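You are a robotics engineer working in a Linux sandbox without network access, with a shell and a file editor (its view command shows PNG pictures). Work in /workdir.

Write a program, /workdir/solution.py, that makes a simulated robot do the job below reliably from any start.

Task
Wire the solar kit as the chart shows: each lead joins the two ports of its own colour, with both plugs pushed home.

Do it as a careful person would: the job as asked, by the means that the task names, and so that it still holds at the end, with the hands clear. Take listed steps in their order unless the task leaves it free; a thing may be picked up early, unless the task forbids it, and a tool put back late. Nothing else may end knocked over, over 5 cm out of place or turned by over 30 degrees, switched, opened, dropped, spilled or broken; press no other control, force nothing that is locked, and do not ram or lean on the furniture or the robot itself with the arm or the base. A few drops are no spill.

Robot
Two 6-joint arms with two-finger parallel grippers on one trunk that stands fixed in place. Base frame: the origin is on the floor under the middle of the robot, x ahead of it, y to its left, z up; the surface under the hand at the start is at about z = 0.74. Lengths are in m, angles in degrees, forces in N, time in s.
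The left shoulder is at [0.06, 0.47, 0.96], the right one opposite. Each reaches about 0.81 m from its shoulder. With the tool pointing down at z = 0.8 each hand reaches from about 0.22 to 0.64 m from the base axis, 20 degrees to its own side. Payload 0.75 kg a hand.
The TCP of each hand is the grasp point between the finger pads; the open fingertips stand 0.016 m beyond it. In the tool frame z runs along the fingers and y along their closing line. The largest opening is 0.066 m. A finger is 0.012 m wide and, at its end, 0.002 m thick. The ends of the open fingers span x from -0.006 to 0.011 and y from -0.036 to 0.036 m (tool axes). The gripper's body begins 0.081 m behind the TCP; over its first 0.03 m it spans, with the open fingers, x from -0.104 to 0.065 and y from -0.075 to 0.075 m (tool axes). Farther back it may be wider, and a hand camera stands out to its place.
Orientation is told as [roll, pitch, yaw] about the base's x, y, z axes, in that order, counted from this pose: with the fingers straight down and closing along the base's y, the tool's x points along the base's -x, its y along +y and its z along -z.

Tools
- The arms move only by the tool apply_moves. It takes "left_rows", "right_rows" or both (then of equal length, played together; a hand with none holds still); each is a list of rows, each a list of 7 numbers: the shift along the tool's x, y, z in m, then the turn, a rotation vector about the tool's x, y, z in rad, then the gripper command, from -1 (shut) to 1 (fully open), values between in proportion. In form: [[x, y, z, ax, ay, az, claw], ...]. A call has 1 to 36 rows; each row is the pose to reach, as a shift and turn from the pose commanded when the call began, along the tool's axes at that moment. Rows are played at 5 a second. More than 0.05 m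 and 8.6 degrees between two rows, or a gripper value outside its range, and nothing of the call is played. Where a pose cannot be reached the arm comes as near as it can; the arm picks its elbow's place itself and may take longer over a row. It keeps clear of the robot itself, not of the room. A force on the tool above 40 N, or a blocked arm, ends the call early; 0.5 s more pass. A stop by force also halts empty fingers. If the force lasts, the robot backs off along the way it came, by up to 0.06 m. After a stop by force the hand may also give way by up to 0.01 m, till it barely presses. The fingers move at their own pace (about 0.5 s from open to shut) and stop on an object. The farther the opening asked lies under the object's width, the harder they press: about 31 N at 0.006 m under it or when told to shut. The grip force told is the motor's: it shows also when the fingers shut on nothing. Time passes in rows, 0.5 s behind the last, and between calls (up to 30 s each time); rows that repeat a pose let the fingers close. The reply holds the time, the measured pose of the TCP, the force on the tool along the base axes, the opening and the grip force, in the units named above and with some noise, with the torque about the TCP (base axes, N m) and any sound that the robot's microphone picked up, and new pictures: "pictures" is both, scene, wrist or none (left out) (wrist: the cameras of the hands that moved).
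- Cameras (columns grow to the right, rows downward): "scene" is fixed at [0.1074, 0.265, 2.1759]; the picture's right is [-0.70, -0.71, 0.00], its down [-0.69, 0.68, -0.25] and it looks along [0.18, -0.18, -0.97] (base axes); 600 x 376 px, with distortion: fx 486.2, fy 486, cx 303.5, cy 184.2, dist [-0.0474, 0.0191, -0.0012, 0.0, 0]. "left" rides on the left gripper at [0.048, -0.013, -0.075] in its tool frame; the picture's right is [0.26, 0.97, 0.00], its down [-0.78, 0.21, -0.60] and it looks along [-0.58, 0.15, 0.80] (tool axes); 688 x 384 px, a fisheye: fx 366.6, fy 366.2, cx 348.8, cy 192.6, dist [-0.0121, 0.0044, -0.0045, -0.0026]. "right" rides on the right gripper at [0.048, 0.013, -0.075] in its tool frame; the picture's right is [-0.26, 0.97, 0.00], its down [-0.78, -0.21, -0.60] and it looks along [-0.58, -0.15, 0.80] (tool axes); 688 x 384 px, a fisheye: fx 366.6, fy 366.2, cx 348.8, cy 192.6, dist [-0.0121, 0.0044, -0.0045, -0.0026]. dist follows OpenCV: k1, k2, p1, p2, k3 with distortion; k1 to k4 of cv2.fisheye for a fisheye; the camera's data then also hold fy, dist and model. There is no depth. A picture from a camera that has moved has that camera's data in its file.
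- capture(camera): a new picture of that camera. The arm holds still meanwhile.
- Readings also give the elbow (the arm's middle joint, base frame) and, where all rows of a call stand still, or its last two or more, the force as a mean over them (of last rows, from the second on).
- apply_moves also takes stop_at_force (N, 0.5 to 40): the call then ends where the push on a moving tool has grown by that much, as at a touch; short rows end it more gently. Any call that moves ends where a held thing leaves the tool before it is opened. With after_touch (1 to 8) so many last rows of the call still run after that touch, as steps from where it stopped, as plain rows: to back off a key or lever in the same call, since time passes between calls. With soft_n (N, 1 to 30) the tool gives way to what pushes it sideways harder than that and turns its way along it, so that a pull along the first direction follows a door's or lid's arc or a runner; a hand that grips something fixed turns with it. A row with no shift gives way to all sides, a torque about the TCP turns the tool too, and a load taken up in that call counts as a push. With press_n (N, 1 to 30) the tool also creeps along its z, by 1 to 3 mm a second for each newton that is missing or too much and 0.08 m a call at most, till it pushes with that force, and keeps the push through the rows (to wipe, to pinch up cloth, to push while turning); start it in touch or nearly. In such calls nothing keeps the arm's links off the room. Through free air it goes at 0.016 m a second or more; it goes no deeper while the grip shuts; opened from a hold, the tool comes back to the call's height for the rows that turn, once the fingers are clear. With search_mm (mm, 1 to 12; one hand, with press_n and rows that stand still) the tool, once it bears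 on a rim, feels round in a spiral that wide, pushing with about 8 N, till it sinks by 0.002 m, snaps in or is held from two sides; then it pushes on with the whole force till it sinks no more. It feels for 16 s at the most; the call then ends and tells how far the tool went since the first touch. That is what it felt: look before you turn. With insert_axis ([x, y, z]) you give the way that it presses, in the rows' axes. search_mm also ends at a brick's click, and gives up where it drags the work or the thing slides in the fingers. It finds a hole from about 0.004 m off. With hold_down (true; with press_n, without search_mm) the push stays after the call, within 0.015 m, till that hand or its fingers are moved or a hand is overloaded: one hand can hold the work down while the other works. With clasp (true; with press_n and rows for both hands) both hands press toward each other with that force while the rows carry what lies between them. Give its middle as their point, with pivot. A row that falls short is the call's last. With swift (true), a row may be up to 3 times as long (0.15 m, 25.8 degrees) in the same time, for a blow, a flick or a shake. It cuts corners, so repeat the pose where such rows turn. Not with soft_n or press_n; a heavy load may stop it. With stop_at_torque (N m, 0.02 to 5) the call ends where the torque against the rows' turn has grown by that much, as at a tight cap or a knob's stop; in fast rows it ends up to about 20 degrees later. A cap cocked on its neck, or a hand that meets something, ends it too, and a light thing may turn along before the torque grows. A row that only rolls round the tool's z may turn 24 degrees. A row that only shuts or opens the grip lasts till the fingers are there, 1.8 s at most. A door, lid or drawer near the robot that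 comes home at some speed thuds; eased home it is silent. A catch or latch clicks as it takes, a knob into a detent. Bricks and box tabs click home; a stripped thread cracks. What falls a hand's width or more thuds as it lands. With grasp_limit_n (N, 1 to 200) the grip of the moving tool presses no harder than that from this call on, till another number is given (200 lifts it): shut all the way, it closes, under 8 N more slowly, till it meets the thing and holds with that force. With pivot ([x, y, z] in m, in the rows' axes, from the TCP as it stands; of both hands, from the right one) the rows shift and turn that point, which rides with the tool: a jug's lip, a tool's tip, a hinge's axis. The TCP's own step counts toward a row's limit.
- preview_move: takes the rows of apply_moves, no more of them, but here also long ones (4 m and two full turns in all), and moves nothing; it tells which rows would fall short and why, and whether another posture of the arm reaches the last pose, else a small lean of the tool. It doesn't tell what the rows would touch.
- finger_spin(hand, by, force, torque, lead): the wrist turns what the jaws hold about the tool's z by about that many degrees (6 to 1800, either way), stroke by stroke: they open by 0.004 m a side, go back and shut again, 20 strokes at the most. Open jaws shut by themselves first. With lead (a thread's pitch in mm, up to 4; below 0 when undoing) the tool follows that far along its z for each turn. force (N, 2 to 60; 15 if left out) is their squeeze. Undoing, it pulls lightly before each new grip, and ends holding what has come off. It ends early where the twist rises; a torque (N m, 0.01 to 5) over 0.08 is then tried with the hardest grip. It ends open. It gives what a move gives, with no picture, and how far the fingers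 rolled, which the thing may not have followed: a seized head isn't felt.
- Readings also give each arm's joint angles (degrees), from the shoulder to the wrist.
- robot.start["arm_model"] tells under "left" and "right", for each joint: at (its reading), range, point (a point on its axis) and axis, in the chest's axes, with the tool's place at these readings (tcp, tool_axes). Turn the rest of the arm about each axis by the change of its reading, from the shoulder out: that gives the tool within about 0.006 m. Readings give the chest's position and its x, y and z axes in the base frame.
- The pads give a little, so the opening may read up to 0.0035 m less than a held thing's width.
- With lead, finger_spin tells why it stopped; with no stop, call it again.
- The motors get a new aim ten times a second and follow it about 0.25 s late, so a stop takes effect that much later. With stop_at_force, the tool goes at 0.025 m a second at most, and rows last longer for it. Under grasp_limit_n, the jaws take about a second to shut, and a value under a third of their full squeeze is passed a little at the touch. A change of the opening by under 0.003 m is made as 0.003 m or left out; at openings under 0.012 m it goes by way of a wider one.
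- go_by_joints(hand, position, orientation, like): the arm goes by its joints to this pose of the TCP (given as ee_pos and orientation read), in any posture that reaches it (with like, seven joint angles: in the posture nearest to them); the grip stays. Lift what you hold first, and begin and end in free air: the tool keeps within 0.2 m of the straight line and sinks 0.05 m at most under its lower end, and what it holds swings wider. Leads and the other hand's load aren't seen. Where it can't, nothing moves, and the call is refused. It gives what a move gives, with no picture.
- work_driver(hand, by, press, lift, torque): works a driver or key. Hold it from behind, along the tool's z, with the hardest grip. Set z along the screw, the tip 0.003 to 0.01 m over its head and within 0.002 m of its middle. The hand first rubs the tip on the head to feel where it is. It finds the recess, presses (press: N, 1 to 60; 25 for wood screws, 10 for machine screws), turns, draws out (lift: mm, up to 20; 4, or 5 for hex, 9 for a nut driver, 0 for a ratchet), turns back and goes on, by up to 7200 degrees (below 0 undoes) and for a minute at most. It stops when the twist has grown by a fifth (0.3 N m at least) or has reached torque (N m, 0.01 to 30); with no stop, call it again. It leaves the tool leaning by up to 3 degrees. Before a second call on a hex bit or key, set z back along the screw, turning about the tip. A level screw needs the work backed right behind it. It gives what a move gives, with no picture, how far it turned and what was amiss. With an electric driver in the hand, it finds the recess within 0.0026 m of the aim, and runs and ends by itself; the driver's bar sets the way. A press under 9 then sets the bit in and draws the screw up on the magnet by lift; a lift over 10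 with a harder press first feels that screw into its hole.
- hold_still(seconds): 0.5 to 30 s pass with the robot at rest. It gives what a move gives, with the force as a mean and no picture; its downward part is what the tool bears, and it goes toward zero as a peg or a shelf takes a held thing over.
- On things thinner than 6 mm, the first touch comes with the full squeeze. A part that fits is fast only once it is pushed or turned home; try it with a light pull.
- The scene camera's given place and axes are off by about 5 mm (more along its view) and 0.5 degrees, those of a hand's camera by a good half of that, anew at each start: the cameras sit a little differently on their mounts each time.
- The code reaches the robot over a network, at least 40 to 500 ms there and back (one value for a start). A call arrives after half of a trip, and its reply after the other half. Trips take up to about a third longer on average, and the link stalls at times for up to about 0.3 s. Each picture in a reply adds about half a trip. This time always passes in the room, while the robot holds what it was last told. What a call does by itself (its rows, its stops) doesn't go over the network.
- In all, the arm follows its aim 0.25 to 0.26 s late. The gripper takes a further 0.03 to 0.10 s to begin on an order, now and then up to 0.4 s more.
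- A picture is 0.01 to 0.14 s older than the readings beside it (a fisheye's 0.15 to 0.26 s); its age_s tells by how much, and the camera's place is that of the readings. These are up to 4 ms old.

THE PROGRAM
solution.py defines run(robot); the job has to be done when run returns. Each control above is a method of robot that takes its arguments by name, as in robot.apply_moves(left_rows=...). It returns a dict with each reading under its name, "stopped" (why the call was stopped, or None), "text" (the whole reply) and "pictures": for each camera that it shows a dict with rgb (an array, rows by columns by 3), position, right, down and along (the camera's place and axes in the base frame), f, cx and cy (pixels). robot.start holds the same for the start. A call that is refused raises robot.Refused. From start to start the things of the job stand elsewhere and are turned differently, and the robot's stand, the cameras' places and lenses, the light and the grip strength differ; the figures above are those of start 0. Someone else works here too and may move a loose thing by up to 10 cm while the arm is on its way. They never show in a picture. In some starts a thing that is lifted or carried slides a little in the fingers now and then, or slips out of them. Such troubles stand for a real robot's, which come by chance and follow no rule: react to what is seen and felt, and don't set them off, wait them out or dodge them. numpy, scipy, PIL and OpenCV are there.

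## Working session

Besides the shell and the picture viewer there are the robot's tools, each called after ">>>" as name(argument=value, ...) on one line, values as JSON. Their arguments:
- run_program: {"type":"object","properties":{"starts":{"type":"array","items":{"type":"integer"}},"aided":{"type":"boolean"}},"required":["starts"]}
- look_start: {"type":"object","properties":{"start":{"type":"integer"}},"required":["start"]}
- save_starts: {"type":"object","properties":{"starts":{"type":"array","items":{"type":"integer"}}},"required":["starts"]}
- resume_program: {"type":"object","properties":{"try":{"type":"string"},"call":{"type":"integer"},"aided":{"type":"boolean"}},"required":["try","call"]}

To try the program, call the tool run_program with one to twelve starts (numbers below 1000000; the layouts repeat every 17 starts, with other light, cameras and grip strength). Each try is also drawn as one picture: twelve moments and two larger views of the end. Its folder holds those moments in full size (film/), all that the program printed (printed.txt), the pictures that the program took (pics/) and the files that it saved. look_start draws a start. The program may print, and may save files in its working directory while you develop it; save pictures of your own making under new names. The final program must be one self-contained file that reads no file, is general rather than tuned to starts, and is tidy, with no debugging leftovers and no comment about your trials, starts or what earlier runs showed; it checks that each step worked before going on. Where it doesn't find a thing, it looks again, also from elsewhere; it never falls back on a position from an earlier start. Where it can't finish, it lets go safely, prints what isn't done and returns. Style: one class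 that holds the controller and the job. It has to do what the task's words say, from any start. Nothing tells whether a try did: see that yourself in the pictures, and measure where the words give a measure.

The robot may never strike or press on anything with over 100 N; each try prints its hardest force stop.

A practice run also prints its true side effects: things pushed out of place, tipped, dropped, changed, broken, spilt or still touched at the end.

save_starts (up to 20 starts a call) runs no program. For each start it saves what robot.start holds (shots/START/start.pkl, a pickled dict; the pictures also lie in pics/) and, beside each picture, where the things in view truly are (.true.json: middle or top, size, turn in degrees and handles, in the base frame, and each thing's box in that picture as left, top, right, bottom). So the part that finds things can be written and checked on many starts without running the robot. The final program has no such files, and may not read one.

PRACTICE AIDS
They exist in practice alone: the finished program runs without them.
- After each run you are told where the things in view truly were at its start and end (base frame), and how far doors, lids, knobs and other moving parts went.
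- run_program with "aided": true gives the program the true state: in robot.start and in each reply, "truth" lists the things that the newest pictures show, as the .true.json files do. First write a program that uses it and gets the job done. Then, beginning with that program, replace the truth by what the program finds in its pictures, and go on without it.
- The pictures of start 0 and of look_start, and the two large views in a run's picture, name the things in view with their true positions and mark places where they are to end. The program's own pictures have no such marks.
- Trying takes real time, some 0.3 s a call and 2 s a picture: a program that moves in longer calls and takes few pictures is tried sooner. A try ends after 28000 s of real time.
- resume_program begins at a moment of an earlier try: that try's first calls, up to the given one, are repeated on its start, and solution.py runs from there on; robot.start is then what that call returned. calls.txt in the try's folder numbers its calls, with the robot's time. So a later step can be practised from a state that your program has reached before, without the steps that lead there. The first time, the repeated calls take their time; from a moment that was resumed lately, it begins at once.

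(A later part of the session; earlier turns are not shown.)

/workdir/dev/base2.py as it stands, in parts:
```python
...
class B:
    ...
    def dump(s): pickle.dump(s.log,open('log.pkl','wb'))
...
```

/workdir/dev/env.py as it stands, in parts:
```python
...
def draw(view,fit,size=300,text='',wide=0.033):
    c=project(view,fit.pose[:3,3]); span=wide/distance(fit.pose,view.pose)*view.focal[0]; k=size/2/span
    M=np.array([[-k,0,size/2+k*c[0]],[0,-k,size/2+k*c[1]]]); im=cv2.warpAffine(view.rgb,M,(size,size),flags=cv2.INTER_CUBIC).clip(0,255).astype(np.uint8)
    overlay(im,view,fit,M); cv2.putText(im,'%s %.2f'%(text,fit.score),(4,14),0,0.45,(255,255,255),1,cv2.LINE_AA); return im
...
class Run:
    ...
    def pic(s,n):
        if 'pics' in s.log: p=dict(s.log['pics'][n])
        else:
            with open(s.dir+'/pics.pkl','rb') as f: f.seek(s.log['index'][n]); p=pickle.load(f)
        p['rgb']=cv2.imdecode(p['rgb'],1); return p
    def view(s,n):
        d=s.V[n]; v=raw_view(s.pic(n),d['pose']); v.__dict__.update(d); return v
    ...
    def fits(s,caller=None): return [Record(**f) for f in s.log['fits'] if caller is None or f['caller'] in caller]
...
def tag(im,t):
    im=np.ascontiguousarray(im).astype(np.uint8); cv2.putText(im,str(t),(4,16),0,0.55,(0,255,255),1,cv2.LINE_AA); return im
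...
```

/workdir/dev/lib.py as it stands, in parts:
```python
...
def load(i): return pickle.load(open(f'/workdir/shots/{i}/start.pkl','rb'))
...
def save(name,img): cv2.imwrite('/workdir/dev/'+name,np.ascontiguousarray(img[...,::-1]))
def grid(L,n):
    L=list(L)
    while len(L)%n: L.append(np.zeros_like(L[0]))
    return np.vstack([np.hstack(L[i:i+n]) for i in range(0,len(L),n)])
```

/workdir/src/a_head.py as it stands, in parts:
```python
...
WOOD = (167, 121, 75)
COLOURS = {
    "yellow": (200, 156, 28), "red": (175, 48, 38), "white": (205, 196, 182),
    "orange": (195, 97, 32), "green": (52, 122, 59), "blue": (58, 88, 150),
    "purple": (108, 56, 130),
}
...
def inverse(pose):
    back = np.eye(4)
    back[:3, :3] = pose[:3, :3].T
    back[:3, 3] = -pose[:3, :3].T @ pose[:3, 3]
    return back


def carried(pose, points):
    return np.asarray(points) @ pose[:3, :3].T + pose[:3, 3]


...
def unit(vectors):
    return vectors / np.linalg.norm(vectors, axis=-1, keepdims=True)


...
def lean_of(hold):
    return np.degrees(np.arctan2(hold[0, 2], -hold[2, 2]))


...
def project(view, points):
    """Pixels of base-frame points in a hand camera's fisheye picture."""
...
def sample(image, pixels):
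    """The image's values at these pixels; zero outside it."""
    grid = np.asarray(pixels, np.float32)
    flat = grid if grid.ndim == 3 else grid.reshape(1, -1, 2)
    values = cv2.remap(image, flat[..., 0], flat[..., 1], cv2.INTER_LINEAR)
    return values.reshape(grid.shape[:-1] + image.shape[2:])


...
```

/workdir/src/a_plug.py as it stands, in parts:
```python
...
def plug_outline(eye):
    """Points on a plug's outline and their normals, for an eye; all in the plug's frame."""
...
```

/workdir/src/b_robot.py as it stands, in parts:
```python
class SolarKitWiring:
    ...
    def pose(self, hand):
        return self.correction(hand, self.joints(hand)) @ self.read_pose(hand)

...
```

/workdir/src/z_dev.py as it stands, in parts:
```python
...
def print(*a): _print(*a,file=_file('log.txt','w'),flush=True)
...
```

View /workdir/dev/o2.png

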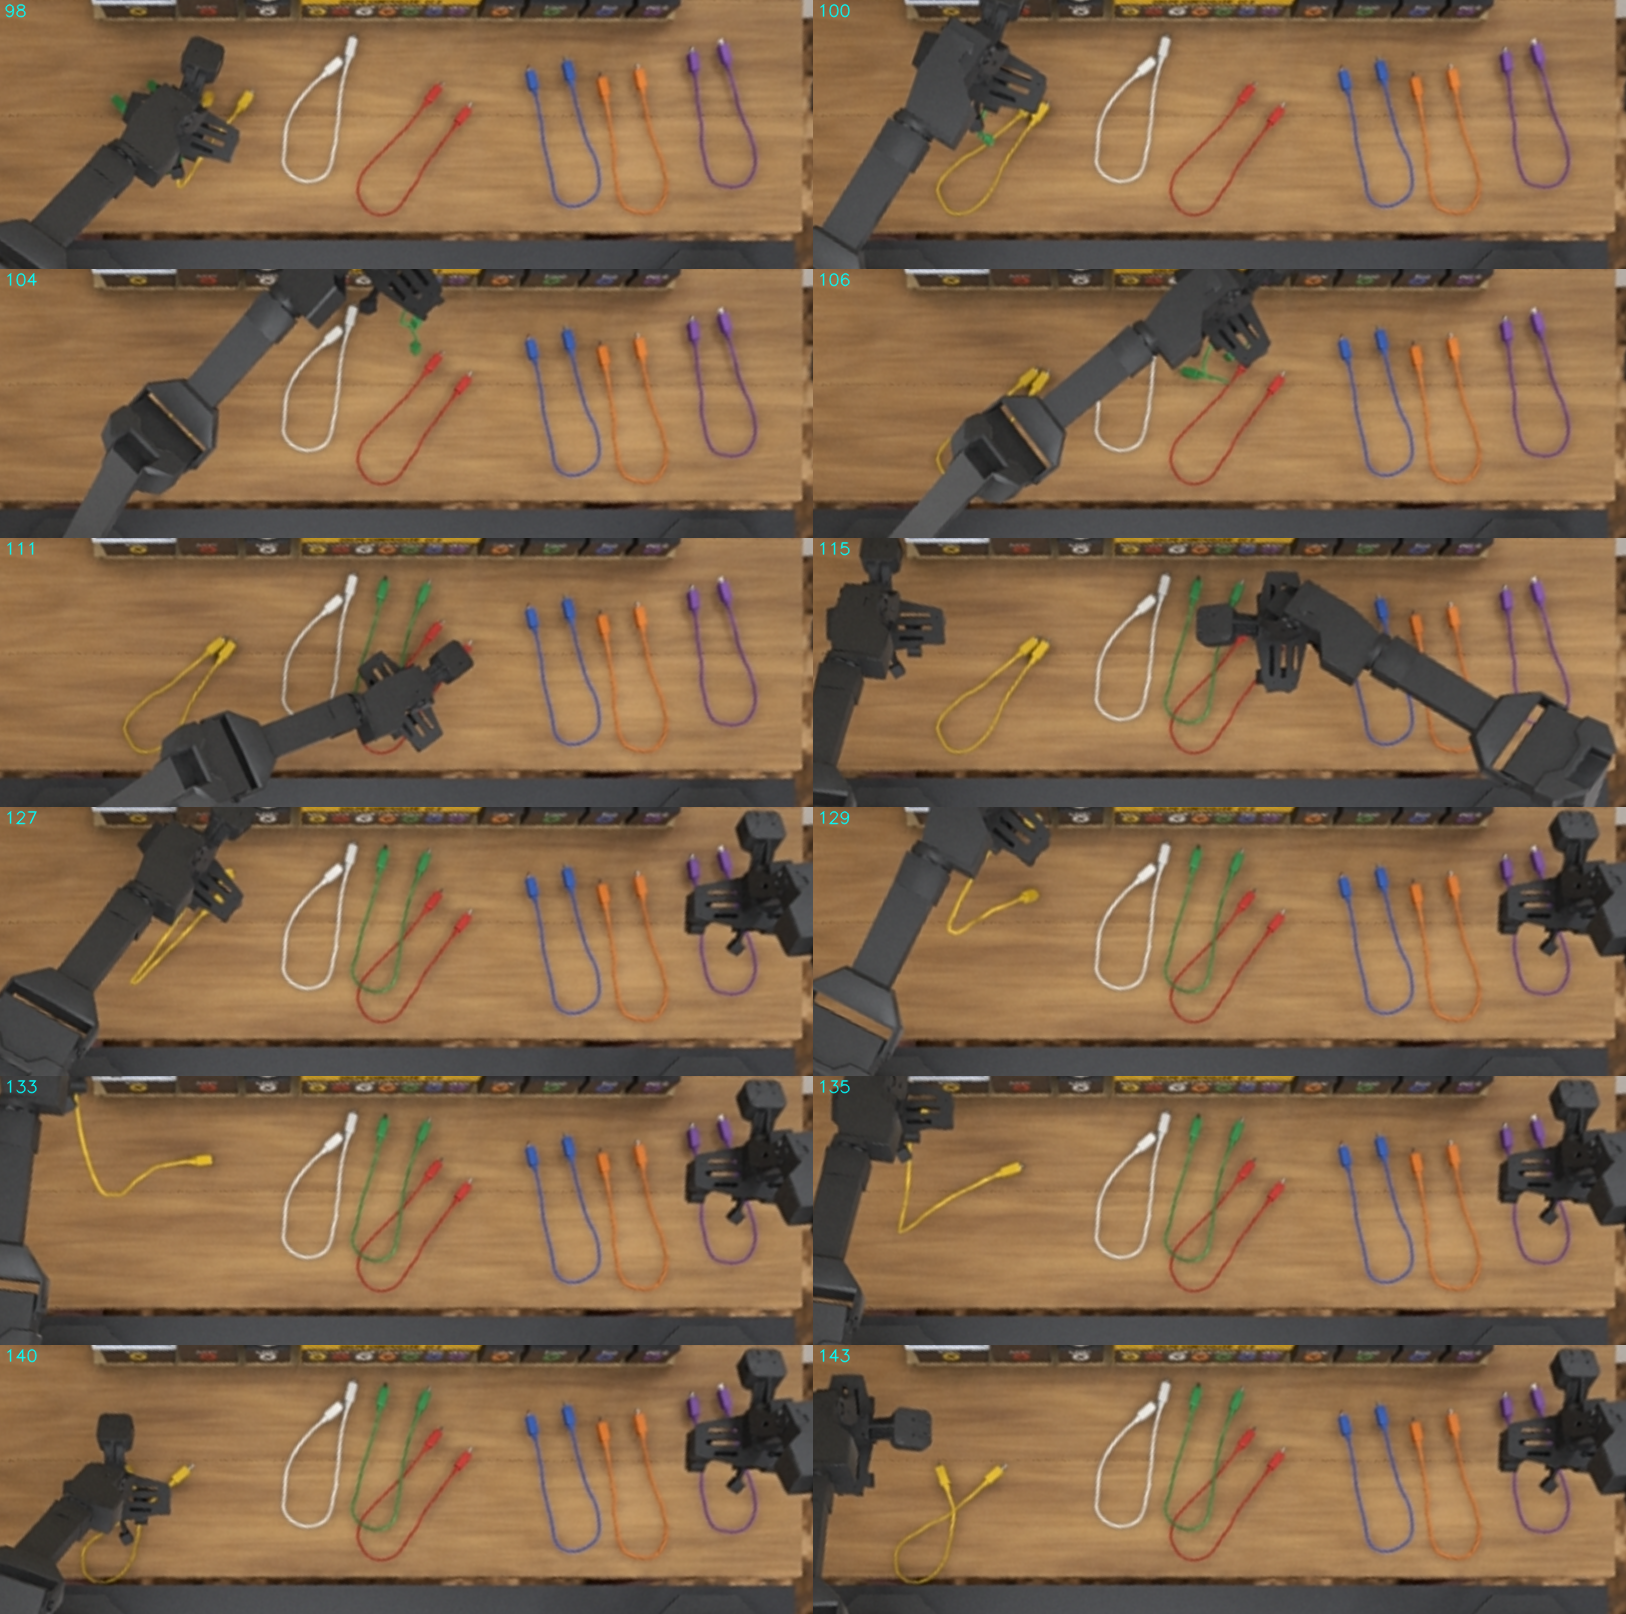

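View /workdir/dev/o.png

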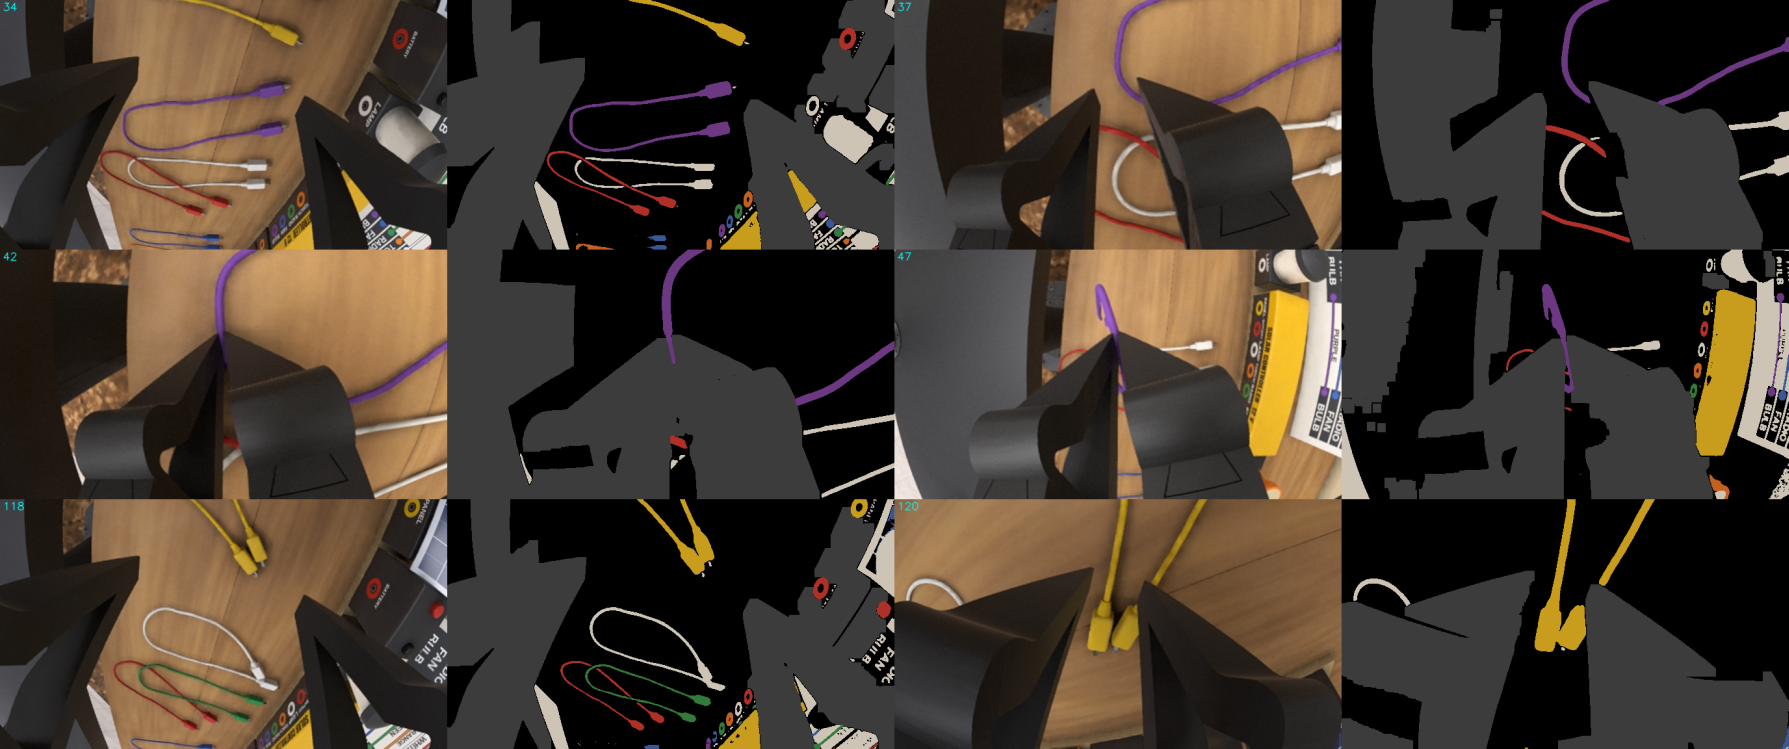

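```bash
cd /workdir && python dev/attempts.py 014_start0 014_start1 014_start2 014_start4 014_start5 014_start6 | cut -c1-150; grep -h "set_fingers.*op \(-\|0\.\|1\.\)" runs/014*/log.txt | head
```

```text
t0   63 l yel  386 lean 44 e[ 0.4 -0.8  0.5] dpitch  -0 dyaw  +0 | true tip at contact (-1.0,-0.4) end F16:  0.2 ( 0.4, 1.3) SNAP
t0   88 l yel  109 lean 44 e[-0.6 -1.5  0.1] dpitch  -0 dyaw  +1 | true tip at contact (-0.8,-0.4) end F23: -1.7 (-1.2, 0.2) SNAP
t0  243 l whi  186 lean 44 e[ 0.4 -0.6  0.7] dpitch  +0 dyaw  -0 | true tip at contact (-1.5, 0.3) end F20: -1.3 ( 0.6, 2.5) SNAP
t0  306 l whi   37 lean 44 e[ 0.1 -0.4  0.7] dpitch  +0 dyaw  -0 | true tip at contact (-2.1, 0.2) end F16: -1.9 ( 0.6, 1.4) SNAP
t0  331 l whi  186 lean 55 e[-0.3 -0.2  0.5] dpitch  -1 dyaw  +1 | true tip at contact ( 0.0,-0.8) end F16:  0.3 ( 1.4, 1.0) SNAP
t0  359 r ora -174 lean 34 e[-0.5 -0.6  1.3] dpitch  -0 dyaw  +0 | true tip at contact ( 0.9, 1.1) end F23:  0.5 (-0.6, 1.6) 
t0  400 r ora    1 lean 43 e[-0.9 -0.3  0.5] dpitch  -1 dyaw  +0 | true tip at contact ( 0.3,-0.8) end F16: -1.6 (-1.4, 0.1) SNAP
t0  426 l red  279 lean 44 e[-1.0 -0.2  1.0] dpitch  -0 dyaw  +0 | true tip at contact (-0.6,-0.2) end F16:  0.3 ( 0.8, 1.0) SNAP
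t0  465 l red   73 lean 60 e[-1.0 -1.9  1.6] dpitch  +4 dyaw  -4 | true tip at contact (-3.3, 3.2) end F20: -0.2 ( 0.2, 2.5) SNAP
t0  640 r gre -254 lean 43 e[-2.3 -0.6  1.3] dpitch  -1 dyaw  +0 | true tip at contact ( 0.2, 1.4) end F23:  0.3 (-0.5, 2.5) 
t0  658 r gre -254 lean 51 e[-3.4  0.5  1.1] dpitch  -1 dyaw  +3 | true tip at contact ( 0.4, 0.1) end F23:  0.2 (-0.7, 0.5) SNAP
t0  698 r gre  -35 lean 42 e[-3.2  0.7  1.2] dpitch  -2 dyaw  +4 | true tip at contact ( 2.4,-0.2) end F23:  0.6 ( 1.1, 0.2) 
t0  736 r gre  -35 lean 36 e[-2.1  0.5  1.2] dpitch  +1 dyaw  +2 | true tip at contact ( 1.2, 2.3) end F16:  0.1 (-0.7, 0.4) SNAP
t1   42 l yel  384 lean 44 e[ 0.4 -0.3 -0.2] dpitch  +1 dyaw  +1 | true tip at contact (-0.7,-0.4) end F20: -0.9 ( 1.0, 0.5) SNAP
t1   68 l yel  107 lean 44 e[-0.8 -0.5  0.4] dpitch  +0 dyaw  +1 | true tip at contact (-1.7, 0.1) end F20:  0.2 (-0.2, 0.5) SNAP
t1  225 l whi  184 lean 44 e[ 0.0 -0.4 -0.4] dpitch  +0 dyaw  +0 | true tip at contact (-1.1,-0.9) end F20: -0.3 ( 0.3, 0.2) SNAP
t1  253 l whi   35 lean 45 e[ 0.4 -0.1 -0.6] dpitch  +1 dyaw  -0 | true tip at contact (-1.5,-0.5) end F16:  0.0 ( 0.1,-0.3) SNAP
t1  279 r ora -176 lean 39 e[-0.3 -0.2  0.9] dpitch  -1 dyaw  +0 | true tip at contact ( 0.1,-0.4) end F20: -0.1 ( 0.2, 0.9) SNAP
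t1  305 r ora   -1 lean 43 e[-1.2  0.0  0.8] dpitch  -1 dyaw  -0 | true tip at contact (-0.8,-0.1) end F20: -1.2 (-0.2,-0.1) SNAP
t1  349 l red  276 lean 40 e[-0.7 -0.3  0.2] dpitch  -0 dyaw  +1 | true tip at contact (-0.9, 0.2) end F16: -0.4 ( 1.1, 0.3) SNAP
t1  413 l red   71 lean 45 e[-2.4 -0.8  0.5] dpitch  -1 dyaw  +0 | true tip at contact (-1.3, 0.8) end F16: -0.3 ( 0.3,-0.1) SNAP
t1  471 l red  276 lean 42 e[-2.1 -0.3 -0.6] dpitch  +0 dyaw +39 | true tip at contact (15.9,-0.6) end F16: -0.5 (16.8, 0.4) SNAP
t1  612 r gre  -37 lean 19 e[-2.4 -0.1  1.2] dpitch  +1 dyaw  +1 | true tip at contact ( 1.1, 1.3) end F16:  8.0 ( 1.0, 1.0) 
t1  628 r gre  -37 lean 17 e[-1.4 -0.1  2.4] dpitch  -1 dyaw  +0 | true tip at contact (-0.4, 2.3) end F16:  7.4 (-0.4, 1.2) 
t1  643 r gre  -37 lean 19 e[-0.9 -0.1  2.5] dpitch  +2 dyaw  -0 | true tip at contact ( 1.3, 4.4) end F20:  8.2 ( 1.7, 4.1) 
t1  659 r gre  -37 lean 17 e[-0.8  0.5  2.3] dpitch  +0 dyaw  +1 | true tip at contact ( 1.2, 0.8) end F20:  6.2 ( 1.2, 0.6) 
t1  678 r gre  -37 lean 18 e[-0.8 -0.0  1.9] dpitch  +2 dyaw  +1 | true tip at contact (-0.6, 2.6) end F20:  7.5 (-0.8, 2.2) 
t1  694 r gre  -37 lean 17 e[-2.0  0.1  1.9] dpitch  +1 dyaw  +0 | true tip at contact (-0.9, 2.9) end F20:  8.9 (-0.7, 2.7) 
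t1  740 r gre  -37 lean 29 e[-2.9  0.6  1.1] dpitch  +2 dyaw  +1 | true tip at contact ( 1.4, 1.7) end F16:  8.3 ( 0.4, 2.0) 
t1  757 r gre  -37 lean 29 e[-1.4  0.3  2.1] dpitch  +2 dyaw  +1 | true tip at contact (-0.6, 3.3) end F16:  7.4 ( 0.4, 2.2) 
t1  773 r gre  -37 lean 28 e[-1.7 -0.3  2.2] dpitch  +1 dyaw  +1 | true tip at contact ( 2.3, 1.5) end F16:  8.5 ( 2.2, 1.3) 
t1  788 r gre  -37 lean 28 e[-1.2  0.2  1.7] dpitch  +1 dyaw  +1 | true tip at contact ( 2.9, 3.7) end F12:  8.2 ( 3.1, 3.4) 
t1  802 r gre  -37 lean 28 e[-1.6  0.4  1.8] dpitch  +0 dyaw  +1 | true tip at contact ( 1.1,-1.0) end F23:  1.0 ( 0.4,-0.2) 
t1  822 r gre  -37 lean 20 e[-2.2  0.5  2.7] dpitch  -1 dyaw  -0 | true tip at contact ( 1.1, 3.3) end F23:  8.6 ( 1.5, 3.0) 
t1  881 r gre  -37 lean 58 e[-2.3  1.2  0.4] dpitch  -4 dyaw -87 | true tip at contact (-36.8,-2.1) end F16:  9.0 (-36.6,-2.3) 
t1  896 r gre  -37 lean 57 e[-1.9  0.9 -0.8] dpitch  -6 dyaw +84 | true tip at contact (37.3,-2.9) end F16:  8.6 (37.8,-3.3) 
t1  913 r gre  -37 lean 57 e[-1.5  0.4 -1.1] dpitch  -6 dyaw +82 | true tip at contact (35.2,-3.2) end F16:  8.2 (36.0,-3.6) 
t1  928 r gre  -37 lean 57 e[-2.0  0.5 -0.4] dpitch  -6 dyaw +83 | true tip at contact (40.1,-3.0) end F20:  8.9 (41.1,-3.5) 
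t1  944 r gre  -37 lean 57 e[-2.2  0.7 -0.7] dpitch  -5 dyaw +83 | true tip at contact (36.9,-5.6) end F16:  8.5 (37.2,-5.1) 
t1  960 r gre  -37 lean 57 e[-1.7  0.5 -1.2] dpitch  -6 dyaw +83 | true tip at contact (38.6,-0.7) end F20:  7.9 (40.2,-1.6) 
t1  987 r gre -256 lean 56 e[ 4.4 -0.2 -1.4] dpitch  -6 dyaw -90 | true tip at contact (-37.9,-7.4) end F16:  7.5 (-36.6,-9.1) 
t1 1002 r gre -256 lean 52 e[-1.2 -1.1 -0.2] dpitch  -1 dyaw -67 | true tip at contact (-28.8, 0.2) end F16: -0.5 (-28.1,-0.2) SNAP
t1 1054 r gre  -37 lean 61 e[ 5.5  1.5  4.5] dpitch +23 dyaw  +2 | true tip at contact ( 7.3,12.7) end F16:  4.7 ( 7.3,12.8) 
t1 1069 r gre  -37 lean 38 e[-2.0 -0.1  0.3] dpitch  -0 dyaw  -0 | true tip at contact ( 1.2,-0.3) end F16:  4.2 (-0.4,-0.8) 
t2   42 l yel  103 lean 43 e[-1.7 -1.3  0.5] dpitch  -1 dyaw  -0 | true tip at contact (-2.3,-0.1) end F23:  0.9 (-0.7, 0.5) 
t2   83 l yel  381 lean 43 e[ 0.6 -0.2  0.1] dpitch  -0 dyaw  +0 | true tip at contact (-0.6,-0.5) end F20: -1.5 ( 0.8, 0.9) SNAP
t4   63 l yel  112 lean 41 e[ 0.2  0.4 -0.1] dpitch  +1 dyaw  +1 | true tip at contact (-1.2, 0.5) end F20: -0.4 (-0.7, 1.1) SNAP
t4   89 l yel  389 lean 39 e[ 0.6  0.3 -1.3] dpitch  -4 dyaw  +3 | true tip at contact ( 0.8,-3.7) end F16:  7.6 ( 0.4,-4.2) 
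t4  104 l yel  389 lean 43 e[-0.9 -0.5  0.2] dpitch  -1 dyaw  +1 | true tip at contact ( 0.3,-0.4) end F23:  2.1 (-0.5, 0.8) 
t5   42 l yel  113 lean 43 e[-0.2  0.3  0.6] dpitch  -1 dyaw  +1 | true tip at contact (-1.2,-0.1) end F16: -1.0 ( 0.5, 0.1) SNAP
t5   67 l yel  390 lean 42 e[-1.4  0.6  0.7] dpitch  -1 dyaw  +1 | true tip at contact ( 0.1,-0.2) end F16: -0.1 ( 0.9, 0.7) SNAP
t5  432 l whi  190 lean 44 e[ 0.0  1.3  0.3] dpitch  -0 dyaw  -0 | true tip at contact ( 0.5,-0.6) end F20: -1.2 ( 1.6, 0.3) SNAP
t5  458 l whi   41 lean 44 e[ 0.8  0.6  0.1] dpitch  +1 dyaw  +0 | true tip at contact (-0.5,-0.7) end F16: -1.3 ( 1.2, 0.5) SNAP
t5  486 l red  282 lean 43 e[-2.9  0.6  0.8] dpitch  -1 dyaw  -1 | true tip at contact (-0.3, 0.1) end F23:  2.7 ( 0.8, 1.4) 
t5  504 l red  282 lean 50 e[-1.8  0.7  0.5] dpitch  -0 dyaw  +0 | true tip at contact ( 1.2, 1.3) end F23: -0.5 ( 1.3, 0.9) SNAP
t5  531 l red   77 lean 55 e[-1.3  0.2  2.1] dpitch  +7 dyaw  -2 | true tip at contact (-1.3, 5.3) end F16:  8.1 (-3.6, 5.2) 
t5  546 l red   77 lean 55 e[-1.0 -0.2  1.1] dpitch  +8 dyaw  -2 | true tip at contact (-2.2, 4.3) end F16:  8.6 (-2.3, 4.0) 
t5  561 l red   77 lean 55 e[-0.8 -0.2  2.1] dpitch  +8 dyaw  -3 | true tip at contact (-2.5, 5.6) end F20:  7.9 (-2.6, 5.4) 
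t5  577 l red   77 lean 56 e[-0.6  0.2  2.6] dpitch +13 dyaw  -2 | true tip at contact (-0.8, 7.6) end F20:  8.1 (-0.9, 7.3) 
t5  593 l red   77 lean 56 e[-1.1 -0.5  2.9] dpitch +13 dyaw  -2 | true tip at contact (-1.4, 8.4) end F23:  8.0 (-1.7, 8.3) 
t5  610 l red   77 lean 56 e[-0.6 -0.3  3.1] dpitch +13 dyaw  -3 | true tip at contact (-0.7, 9.4) end F20:  7.4 (-0.8, 8.6) 
t5  637 l red   77 lean 63 e[-1.9  0.2  2.3] dpitch +10 dyaw  -2 | true tip at contact (-0.4, 7.9) end F16:  7.4 (-1.8, 7.3) 
t5  653 l red   77 lean 65 e[-1.4  0.4  2.8] dpitch +12 dyaw  -2 | true tip at contact (-1.2, 7.4) end F16:  7.9 (-1.9, 6.7) 
t5  668 l red   77 lean 53 e[-1.2  0.6 -0.6] dpitch  -1 dyaw  -1 | true tip at contact (-0.3,-1.4) end F16:  0.5 ( 1.4,-1.4) SNAP
t5  696 r ora -170 lean 40 e[-2.3  1.2  0.9] dpitch  +0 dyaw  +0 | true tip at contact ( 1.9, 0.6) end F16:  0.6 ( 1.2, 0.3) SNAP
t5  721 r ora    5 lean 43 e[-2.2  1.5  0.4] dpitch  -0 dyaw  +0 | true tip at contact ( 2.3, 0.5) end F20: -0.8 ( 1.4, 0.2) SNAP
t5 1024 r gre -250 lean 58 e[-3.1  2.4  2.3] dpitch  +4 dyaw  +4 | true tip at contact ( 3.6, 4.5) end F16:  7.8 ( 3.8, 3.6) 
t5 1039 r gre -250 lean 58 e[-2.3  2.3  1.1] dpitch  +5 dyaw  +5 | true tip at contact ( 5.2, 2.9) end F16:  7.4 ( 6.3, 2.1) 
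t5 1054 r gre -250 lean 52 e[-3.3  2.0 -0.3] dpitch  -1 dyaw  +4 | true tip at contact ( 4.2,-0.6) end F16:  7.7 ( 4.3,-1.4) 
t5 1071 r gre -250 lean 61 e[-3.5  2.0  2.7] dpitch  +9 dyaw  +6 | true tip at contact ( 2.9, 5.0) end F20:  7.4 ( 3.6, 5.1) 
t6   42 l yel  107 lean 44 e[-0.8 -0.9  0.1] dpitch  -0 dyaw  +0 | true tip at contact (-1.2, 0.1) end F23: -1.6 ( 0.7,-0.1) SNAP
t6   69 l yel  383 lean 43 e[-2.0 -1.3  1.1] dpitch  -1 dyaw  +1 | true tip at contact (-1.0, 0.5) end F20: -1.3 ( 0.0, 0.3) SNAP
t6  181 l whi  183 lean 44 e[-1.1 -0.5 -0.0] dpitch  +0 dyaw  -1 | true tip at contact (-2.1,-0.4) end F20: -1.1 ( 0.5,-0.4) SNAP
t6  209 l whi   34 lean 35 e[-0.5 -0.7 -0.1] dpitch  -0 dyaw  +1 | true tip at contact (-2.2,-0.3) end F20: -0.3 ( 0.3,-0.7) SNAP
t6  236 r ora -177 lean 40 e[-0.5  0.5 -0.2] dpitch  -0 dyaw  -0 | true tip at contact ( 2.3,-0.6) end F20: -0.9 (-0.5, 0.6) SNAP
t6  262 r ora   -2 lean 44 e[-0.4  0.2  0.7] dpitch  -0 dyaw  -0 | true tip at contact ( 0.1,-0.5) end F16: -0.5 (-0.8, 0.6) SNAP
t6  688 r gre -258 lean 65 e[ 0.6  0.3  5.6] dpitch +26 dyaw  +1 | true tip at contact ( 1.1,16.8) end F16:  3.9 ( 0.5,16.5) 
t6  703 r gre -258 lean 66 e[-8.0  2.2  6.6] dpitch +26 dyaw  +1 | true tip at contact ( 0.8,18.0) end F20:  3.6 (-1.8,16.8) 
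t6  804 r gre  -38 lean 61 e[-0.5  1.6  5.6] dpitch +22 dyaw  +2 | true tip at contact ( 3.3,14.5) end F20:  4.6 ( 3.3,14.0) 
t6  820 r gre  -38 lean 62 e[-3.0  2.1  3.7] dpitch +25 dyaw  +3 | true tip at contact ( 2.2,15.3) end F16:  5.5 ( 0.7,14.0) 
t6  836 r gre  -38 lean 35 e[-1.6  1.2  0.3] dpitch  +0 dyaw  +1 | true tip at contact ( 2.9, 0.9) end F23:  3.1 ( 1.4,-0.3) 
```

```bash
cd /workdir && cat > dev/t.py <<'E'
exec(open('/workdir/dev/env.py').read())
L=[]
for name,ns in (('014_start0',(63,243,359,465,698)),('014_start1',(612,694,881,1054,1069)),('014_start5',(531,593,668,1024,1071)),('014_start6',(688,804,836))):
    R=Run(name); F={f.n:f for f in R.fits(['measure_hold'])}
    for n in ns: L.append(draw(R.view(n),F[n],270,'%s:%d L%.0f'%(name[-1],n,lean_of(inverse(F[n].pose)@R.V[n]['tool']))))
for name in ('014_start0','014_start1'):
    R=Run(name); F=[f for f in R.fits(['measure_hold']) if f.colour in ('blue','purple')]
    print([(f.n,f.colour[0],int(lean_of(inverse(f.pose)@R.V[f.n]['tool'])),round(f.score,2)) for f in F])
    for f in F[::max(1,len(F)//6)][:6]: L.append(draw(R.view(f.n),f,270,'%s:%d L%.0f'%(name[-1],f.n,lean_of(inverse(f.pose)@R.V[f.n]['tool']))))
save('o.png',grid(L,6))
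E
python dev/t.py
```

```text
[(116, 'b', 43, 0.88), (145, 'b', 45, 0.81), (160, 'b', 58, 0.96), (164, 'b', 56, 0.96), (180, 'b', 60, 0.96), (195, 'b', 63, 0.81), (215, 'b', 51, 0.97), (497, 'p', 36, 0.77), (515, 'p', 35, 0.67), (541, 'p', 59, 0.87), (558, 'p', 63, 0.76), (573, 'p', 21, 0.78), (577, 'p', 14, 0.96), (591, 'p', 48, 0.82)]
[(95, 'b', 44, 0.9), (110, 'b', 48, 0.75), (125, 'b', 43, 0.82), (141, 'b', 45, 0.85), (170, 'b', 63, 0.95), (184, 'b', 65, 0.87), (194, 'b', 72, 0.65), (199, 'b', 46, 0.87), (499, 'p', 43, 0.9), (517, 'p', 43, 0.73), (546, 'p', 43, 0.75)]
```

View /workdir/dev/o.png

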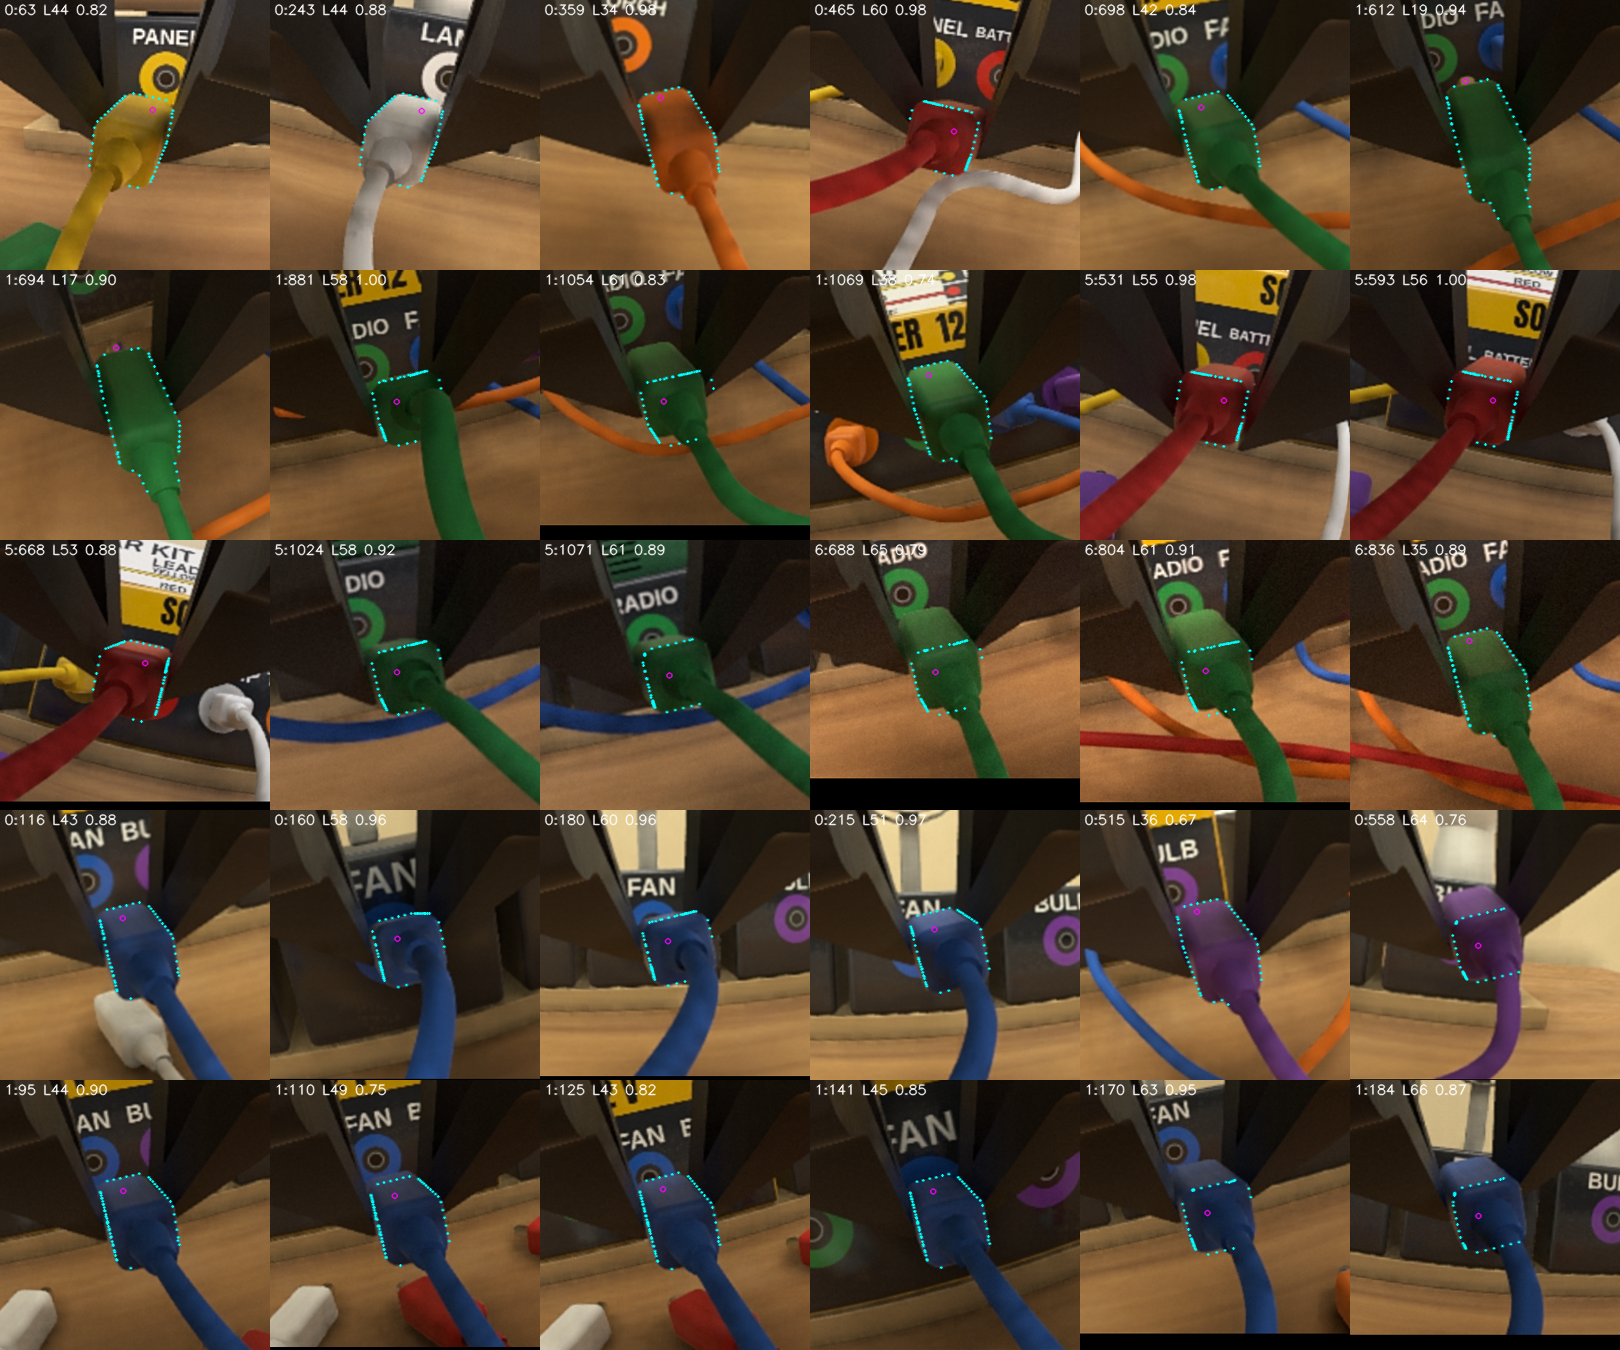

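```bash
cd /workdir && cat > dev/held_data.py <<'E'
exec(open('/workdir/dev/env.py').read())
D=[]
for name in ('013_start11','013_start3','014_start0','014_start1','014_start2','014_start4','014_start5','014_start6'):
    try: R=Run(name)
    except Exception as e: print(name,e); continue
    for f in R.fits(['measure_hold']):
        if f.n not in R.V: continue
        v=R.view(f.n); T=[t for t in R.pic(f.n).get('truth',[]) if t['name']==f.colour+' plug']
        t=min(T,key=lambda t:np.linalg.norm(t['centre']-f.pose[:3,3])) if T else None
        if t and np.linalg.norm(t['centre']-f.pose[:3,3])>0.025: t=None
        D.append(dict(run=name,n=f.n,colour=f.colour,guess=f.guess,pose=f.pose,score=f.score,truth=t,tool=v.tool,face=v.face,hand=v.hand,
                      view=dict(rgb=v.rgb.astype(np.uint8),pose=v.pose,lens=v.lens,focal=v.focal,middle=v.middle)))
pickle.dump(D,open('/workdir/dev/held.pkl','wb')); print(len(D),[(c,sum(d['colour']==c for d in D),sum(d['colour']==c and d['truth'] is not None for d in D)) for c in COLOURS])
E
python dev/held_data.py
cat > dev/held.py <<'E'
exec(open('/workdir/dev/env.py').read())
D=[Record(**d) for d in pickle.load(open('/workdir/dev/held.pkl','rb'))]
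def mk(d):
    v=Record(**d.view); v.rgb=v.rgb.astype(np.float32); v.smooth=cv2.GaussianBlur(v.rgb,(0,0),0.7); v.likeness={}; return v
def dpitch(d,pose): return (d.truth['tilt']-90)-np.degrees(np.arcsin(pose[2,0])) if d.truth else np.nan
E
cat > dev/t.py <<'E'
exec(open('/workdir/dev/held.py').read())
L=[]
for c in COLOURS:
    im=np.zeros((400,400,3),np.uint8)+20
    P=lambda t:(int(200+t[0]*130),int(200-t[1]*100))
    cv2.line(im,(0,200),(400,200),(60,60,60)); cv2.line(im,(200,0),(200,400),(60,60,60))
    for d in D:
        lean=lean_of(inverse(d.pose)@d.tool)
        if d.colour!=c or not 30<lean<48 or abs(dpitch(d,d.pose))>2: continue
        v=mk(d); eye=carried(inverse(d.pose),v.pose[:3,3]); pts,nr=plug_outline(eye)
        for pts,col in ((pts+0.002*nr,(120,120,120)),([(x,y,0.007) for x in (-0.008,0,0.006,0.011) for y in (-0.003,0.003)],(255,255,0)),([(-0.015,y,z) for y in (-0.004,0.004) for z in (-0.004,0.004)],(0,255,255))):
            rgb=np.log(sample(v.smooth,project(v,carried(d.pose,pts)))+4)
            for r,g,b in rgb: cv2.circle(im,P((r-g,b-g)),1,col,-1)
    L.append(tag(im,c))
save('o.png',grid(L,4))
E
python dev/t.py
```

```text
234 [('yellow', 19, 19), ('red', 30, 30), ('white', 14, 14), ('orange', 15, 15), ('green', 58, 58), ('blue', 56, 21), ('purple', 42, 0)]
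```

View /workdir/dev/o.png

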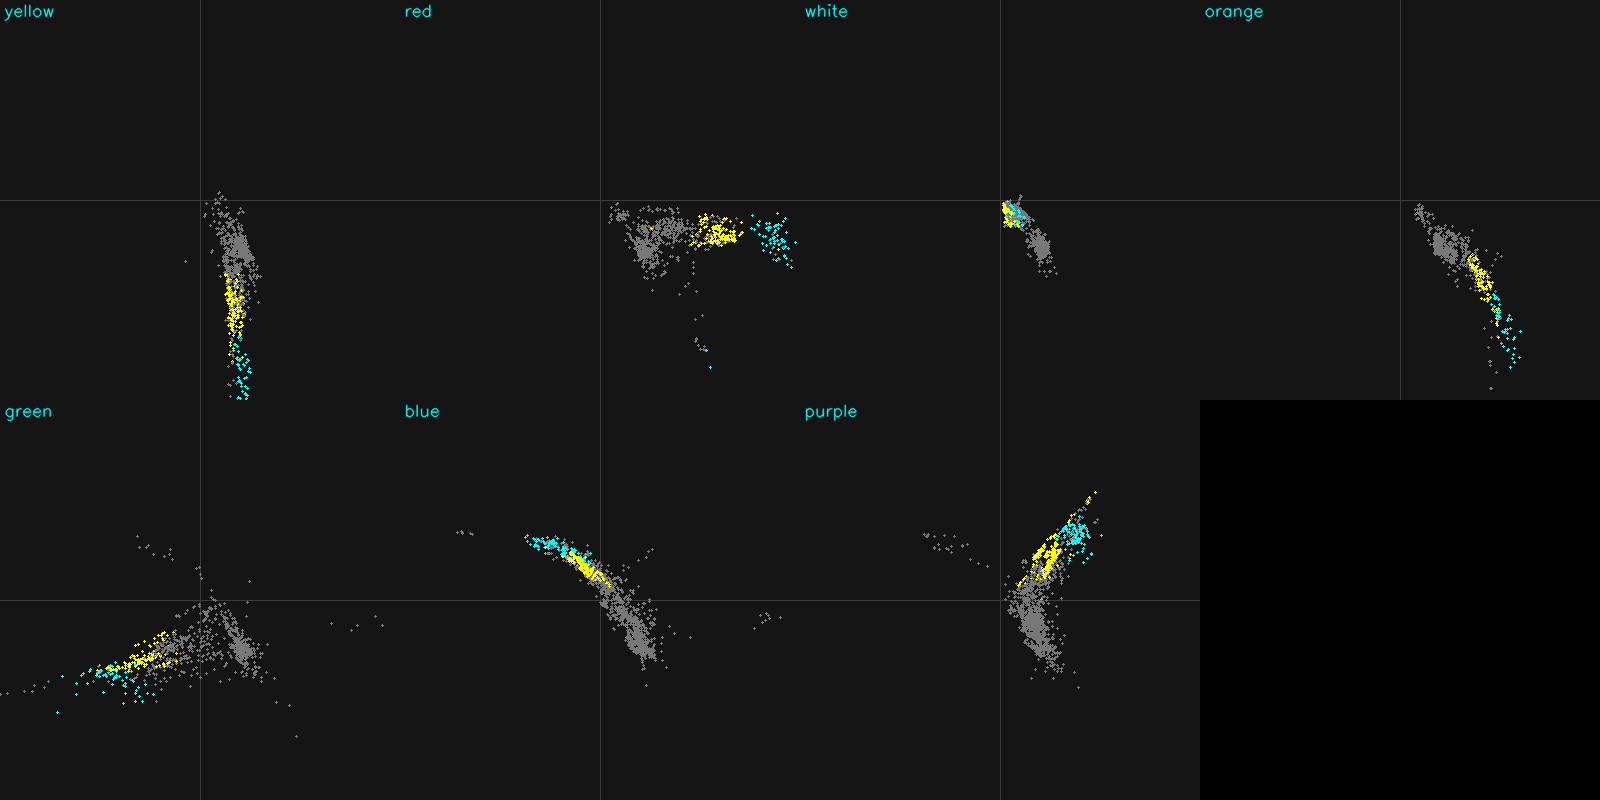

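```bash
cd /workdir && cat > dev/amt.py <<'E'
GREY=(200,185,165)
def amount(rgb,colour):
    own=np.array(COLOURS[colour],np.float32); out=[]
    for other in [WOOD]+([] if colour=='white' else [GREY]):
        u=unit(np.array(other,np.float32)); w=own-(own@u)*u; out.append(rgb@(w/(w@own)))
    if colour=='white': out.append(rgb.sum(-1)/own.sum()-0.12)
    return np.min(out,0)
E
cat > dev/t.py <<'E'
exec(open('/workdir/dev/held.py').read()); exec(open('/workdir/dev/amt.py').read())
L=[]; rng=np.random.default_rng(int(sys.argv[1]))
for c in COLOURS:
    for i in rng.choice([i for i,d in enumerate(D) if d.colour==c],4,replace=False):
        d=D[i]; v=mk(d); f=Record(pose=d.pose,score=d.score); _o=overlay; overlay=lambda *a,**k:None
        L.append(draw(v,f,200,'%d'%i,0.028)); a=amount(v.smooth,c); a=np.log(a.clip(0)+0.12)-np.log(0.12)
        v.rgb=np.dstack([a*110]*3); L.append(draw(v,f,200,'',0.028)); overlay=_o
save('o.png',grid(L,8))
E
python dev/t.py 0
```

```text
(no output)
```

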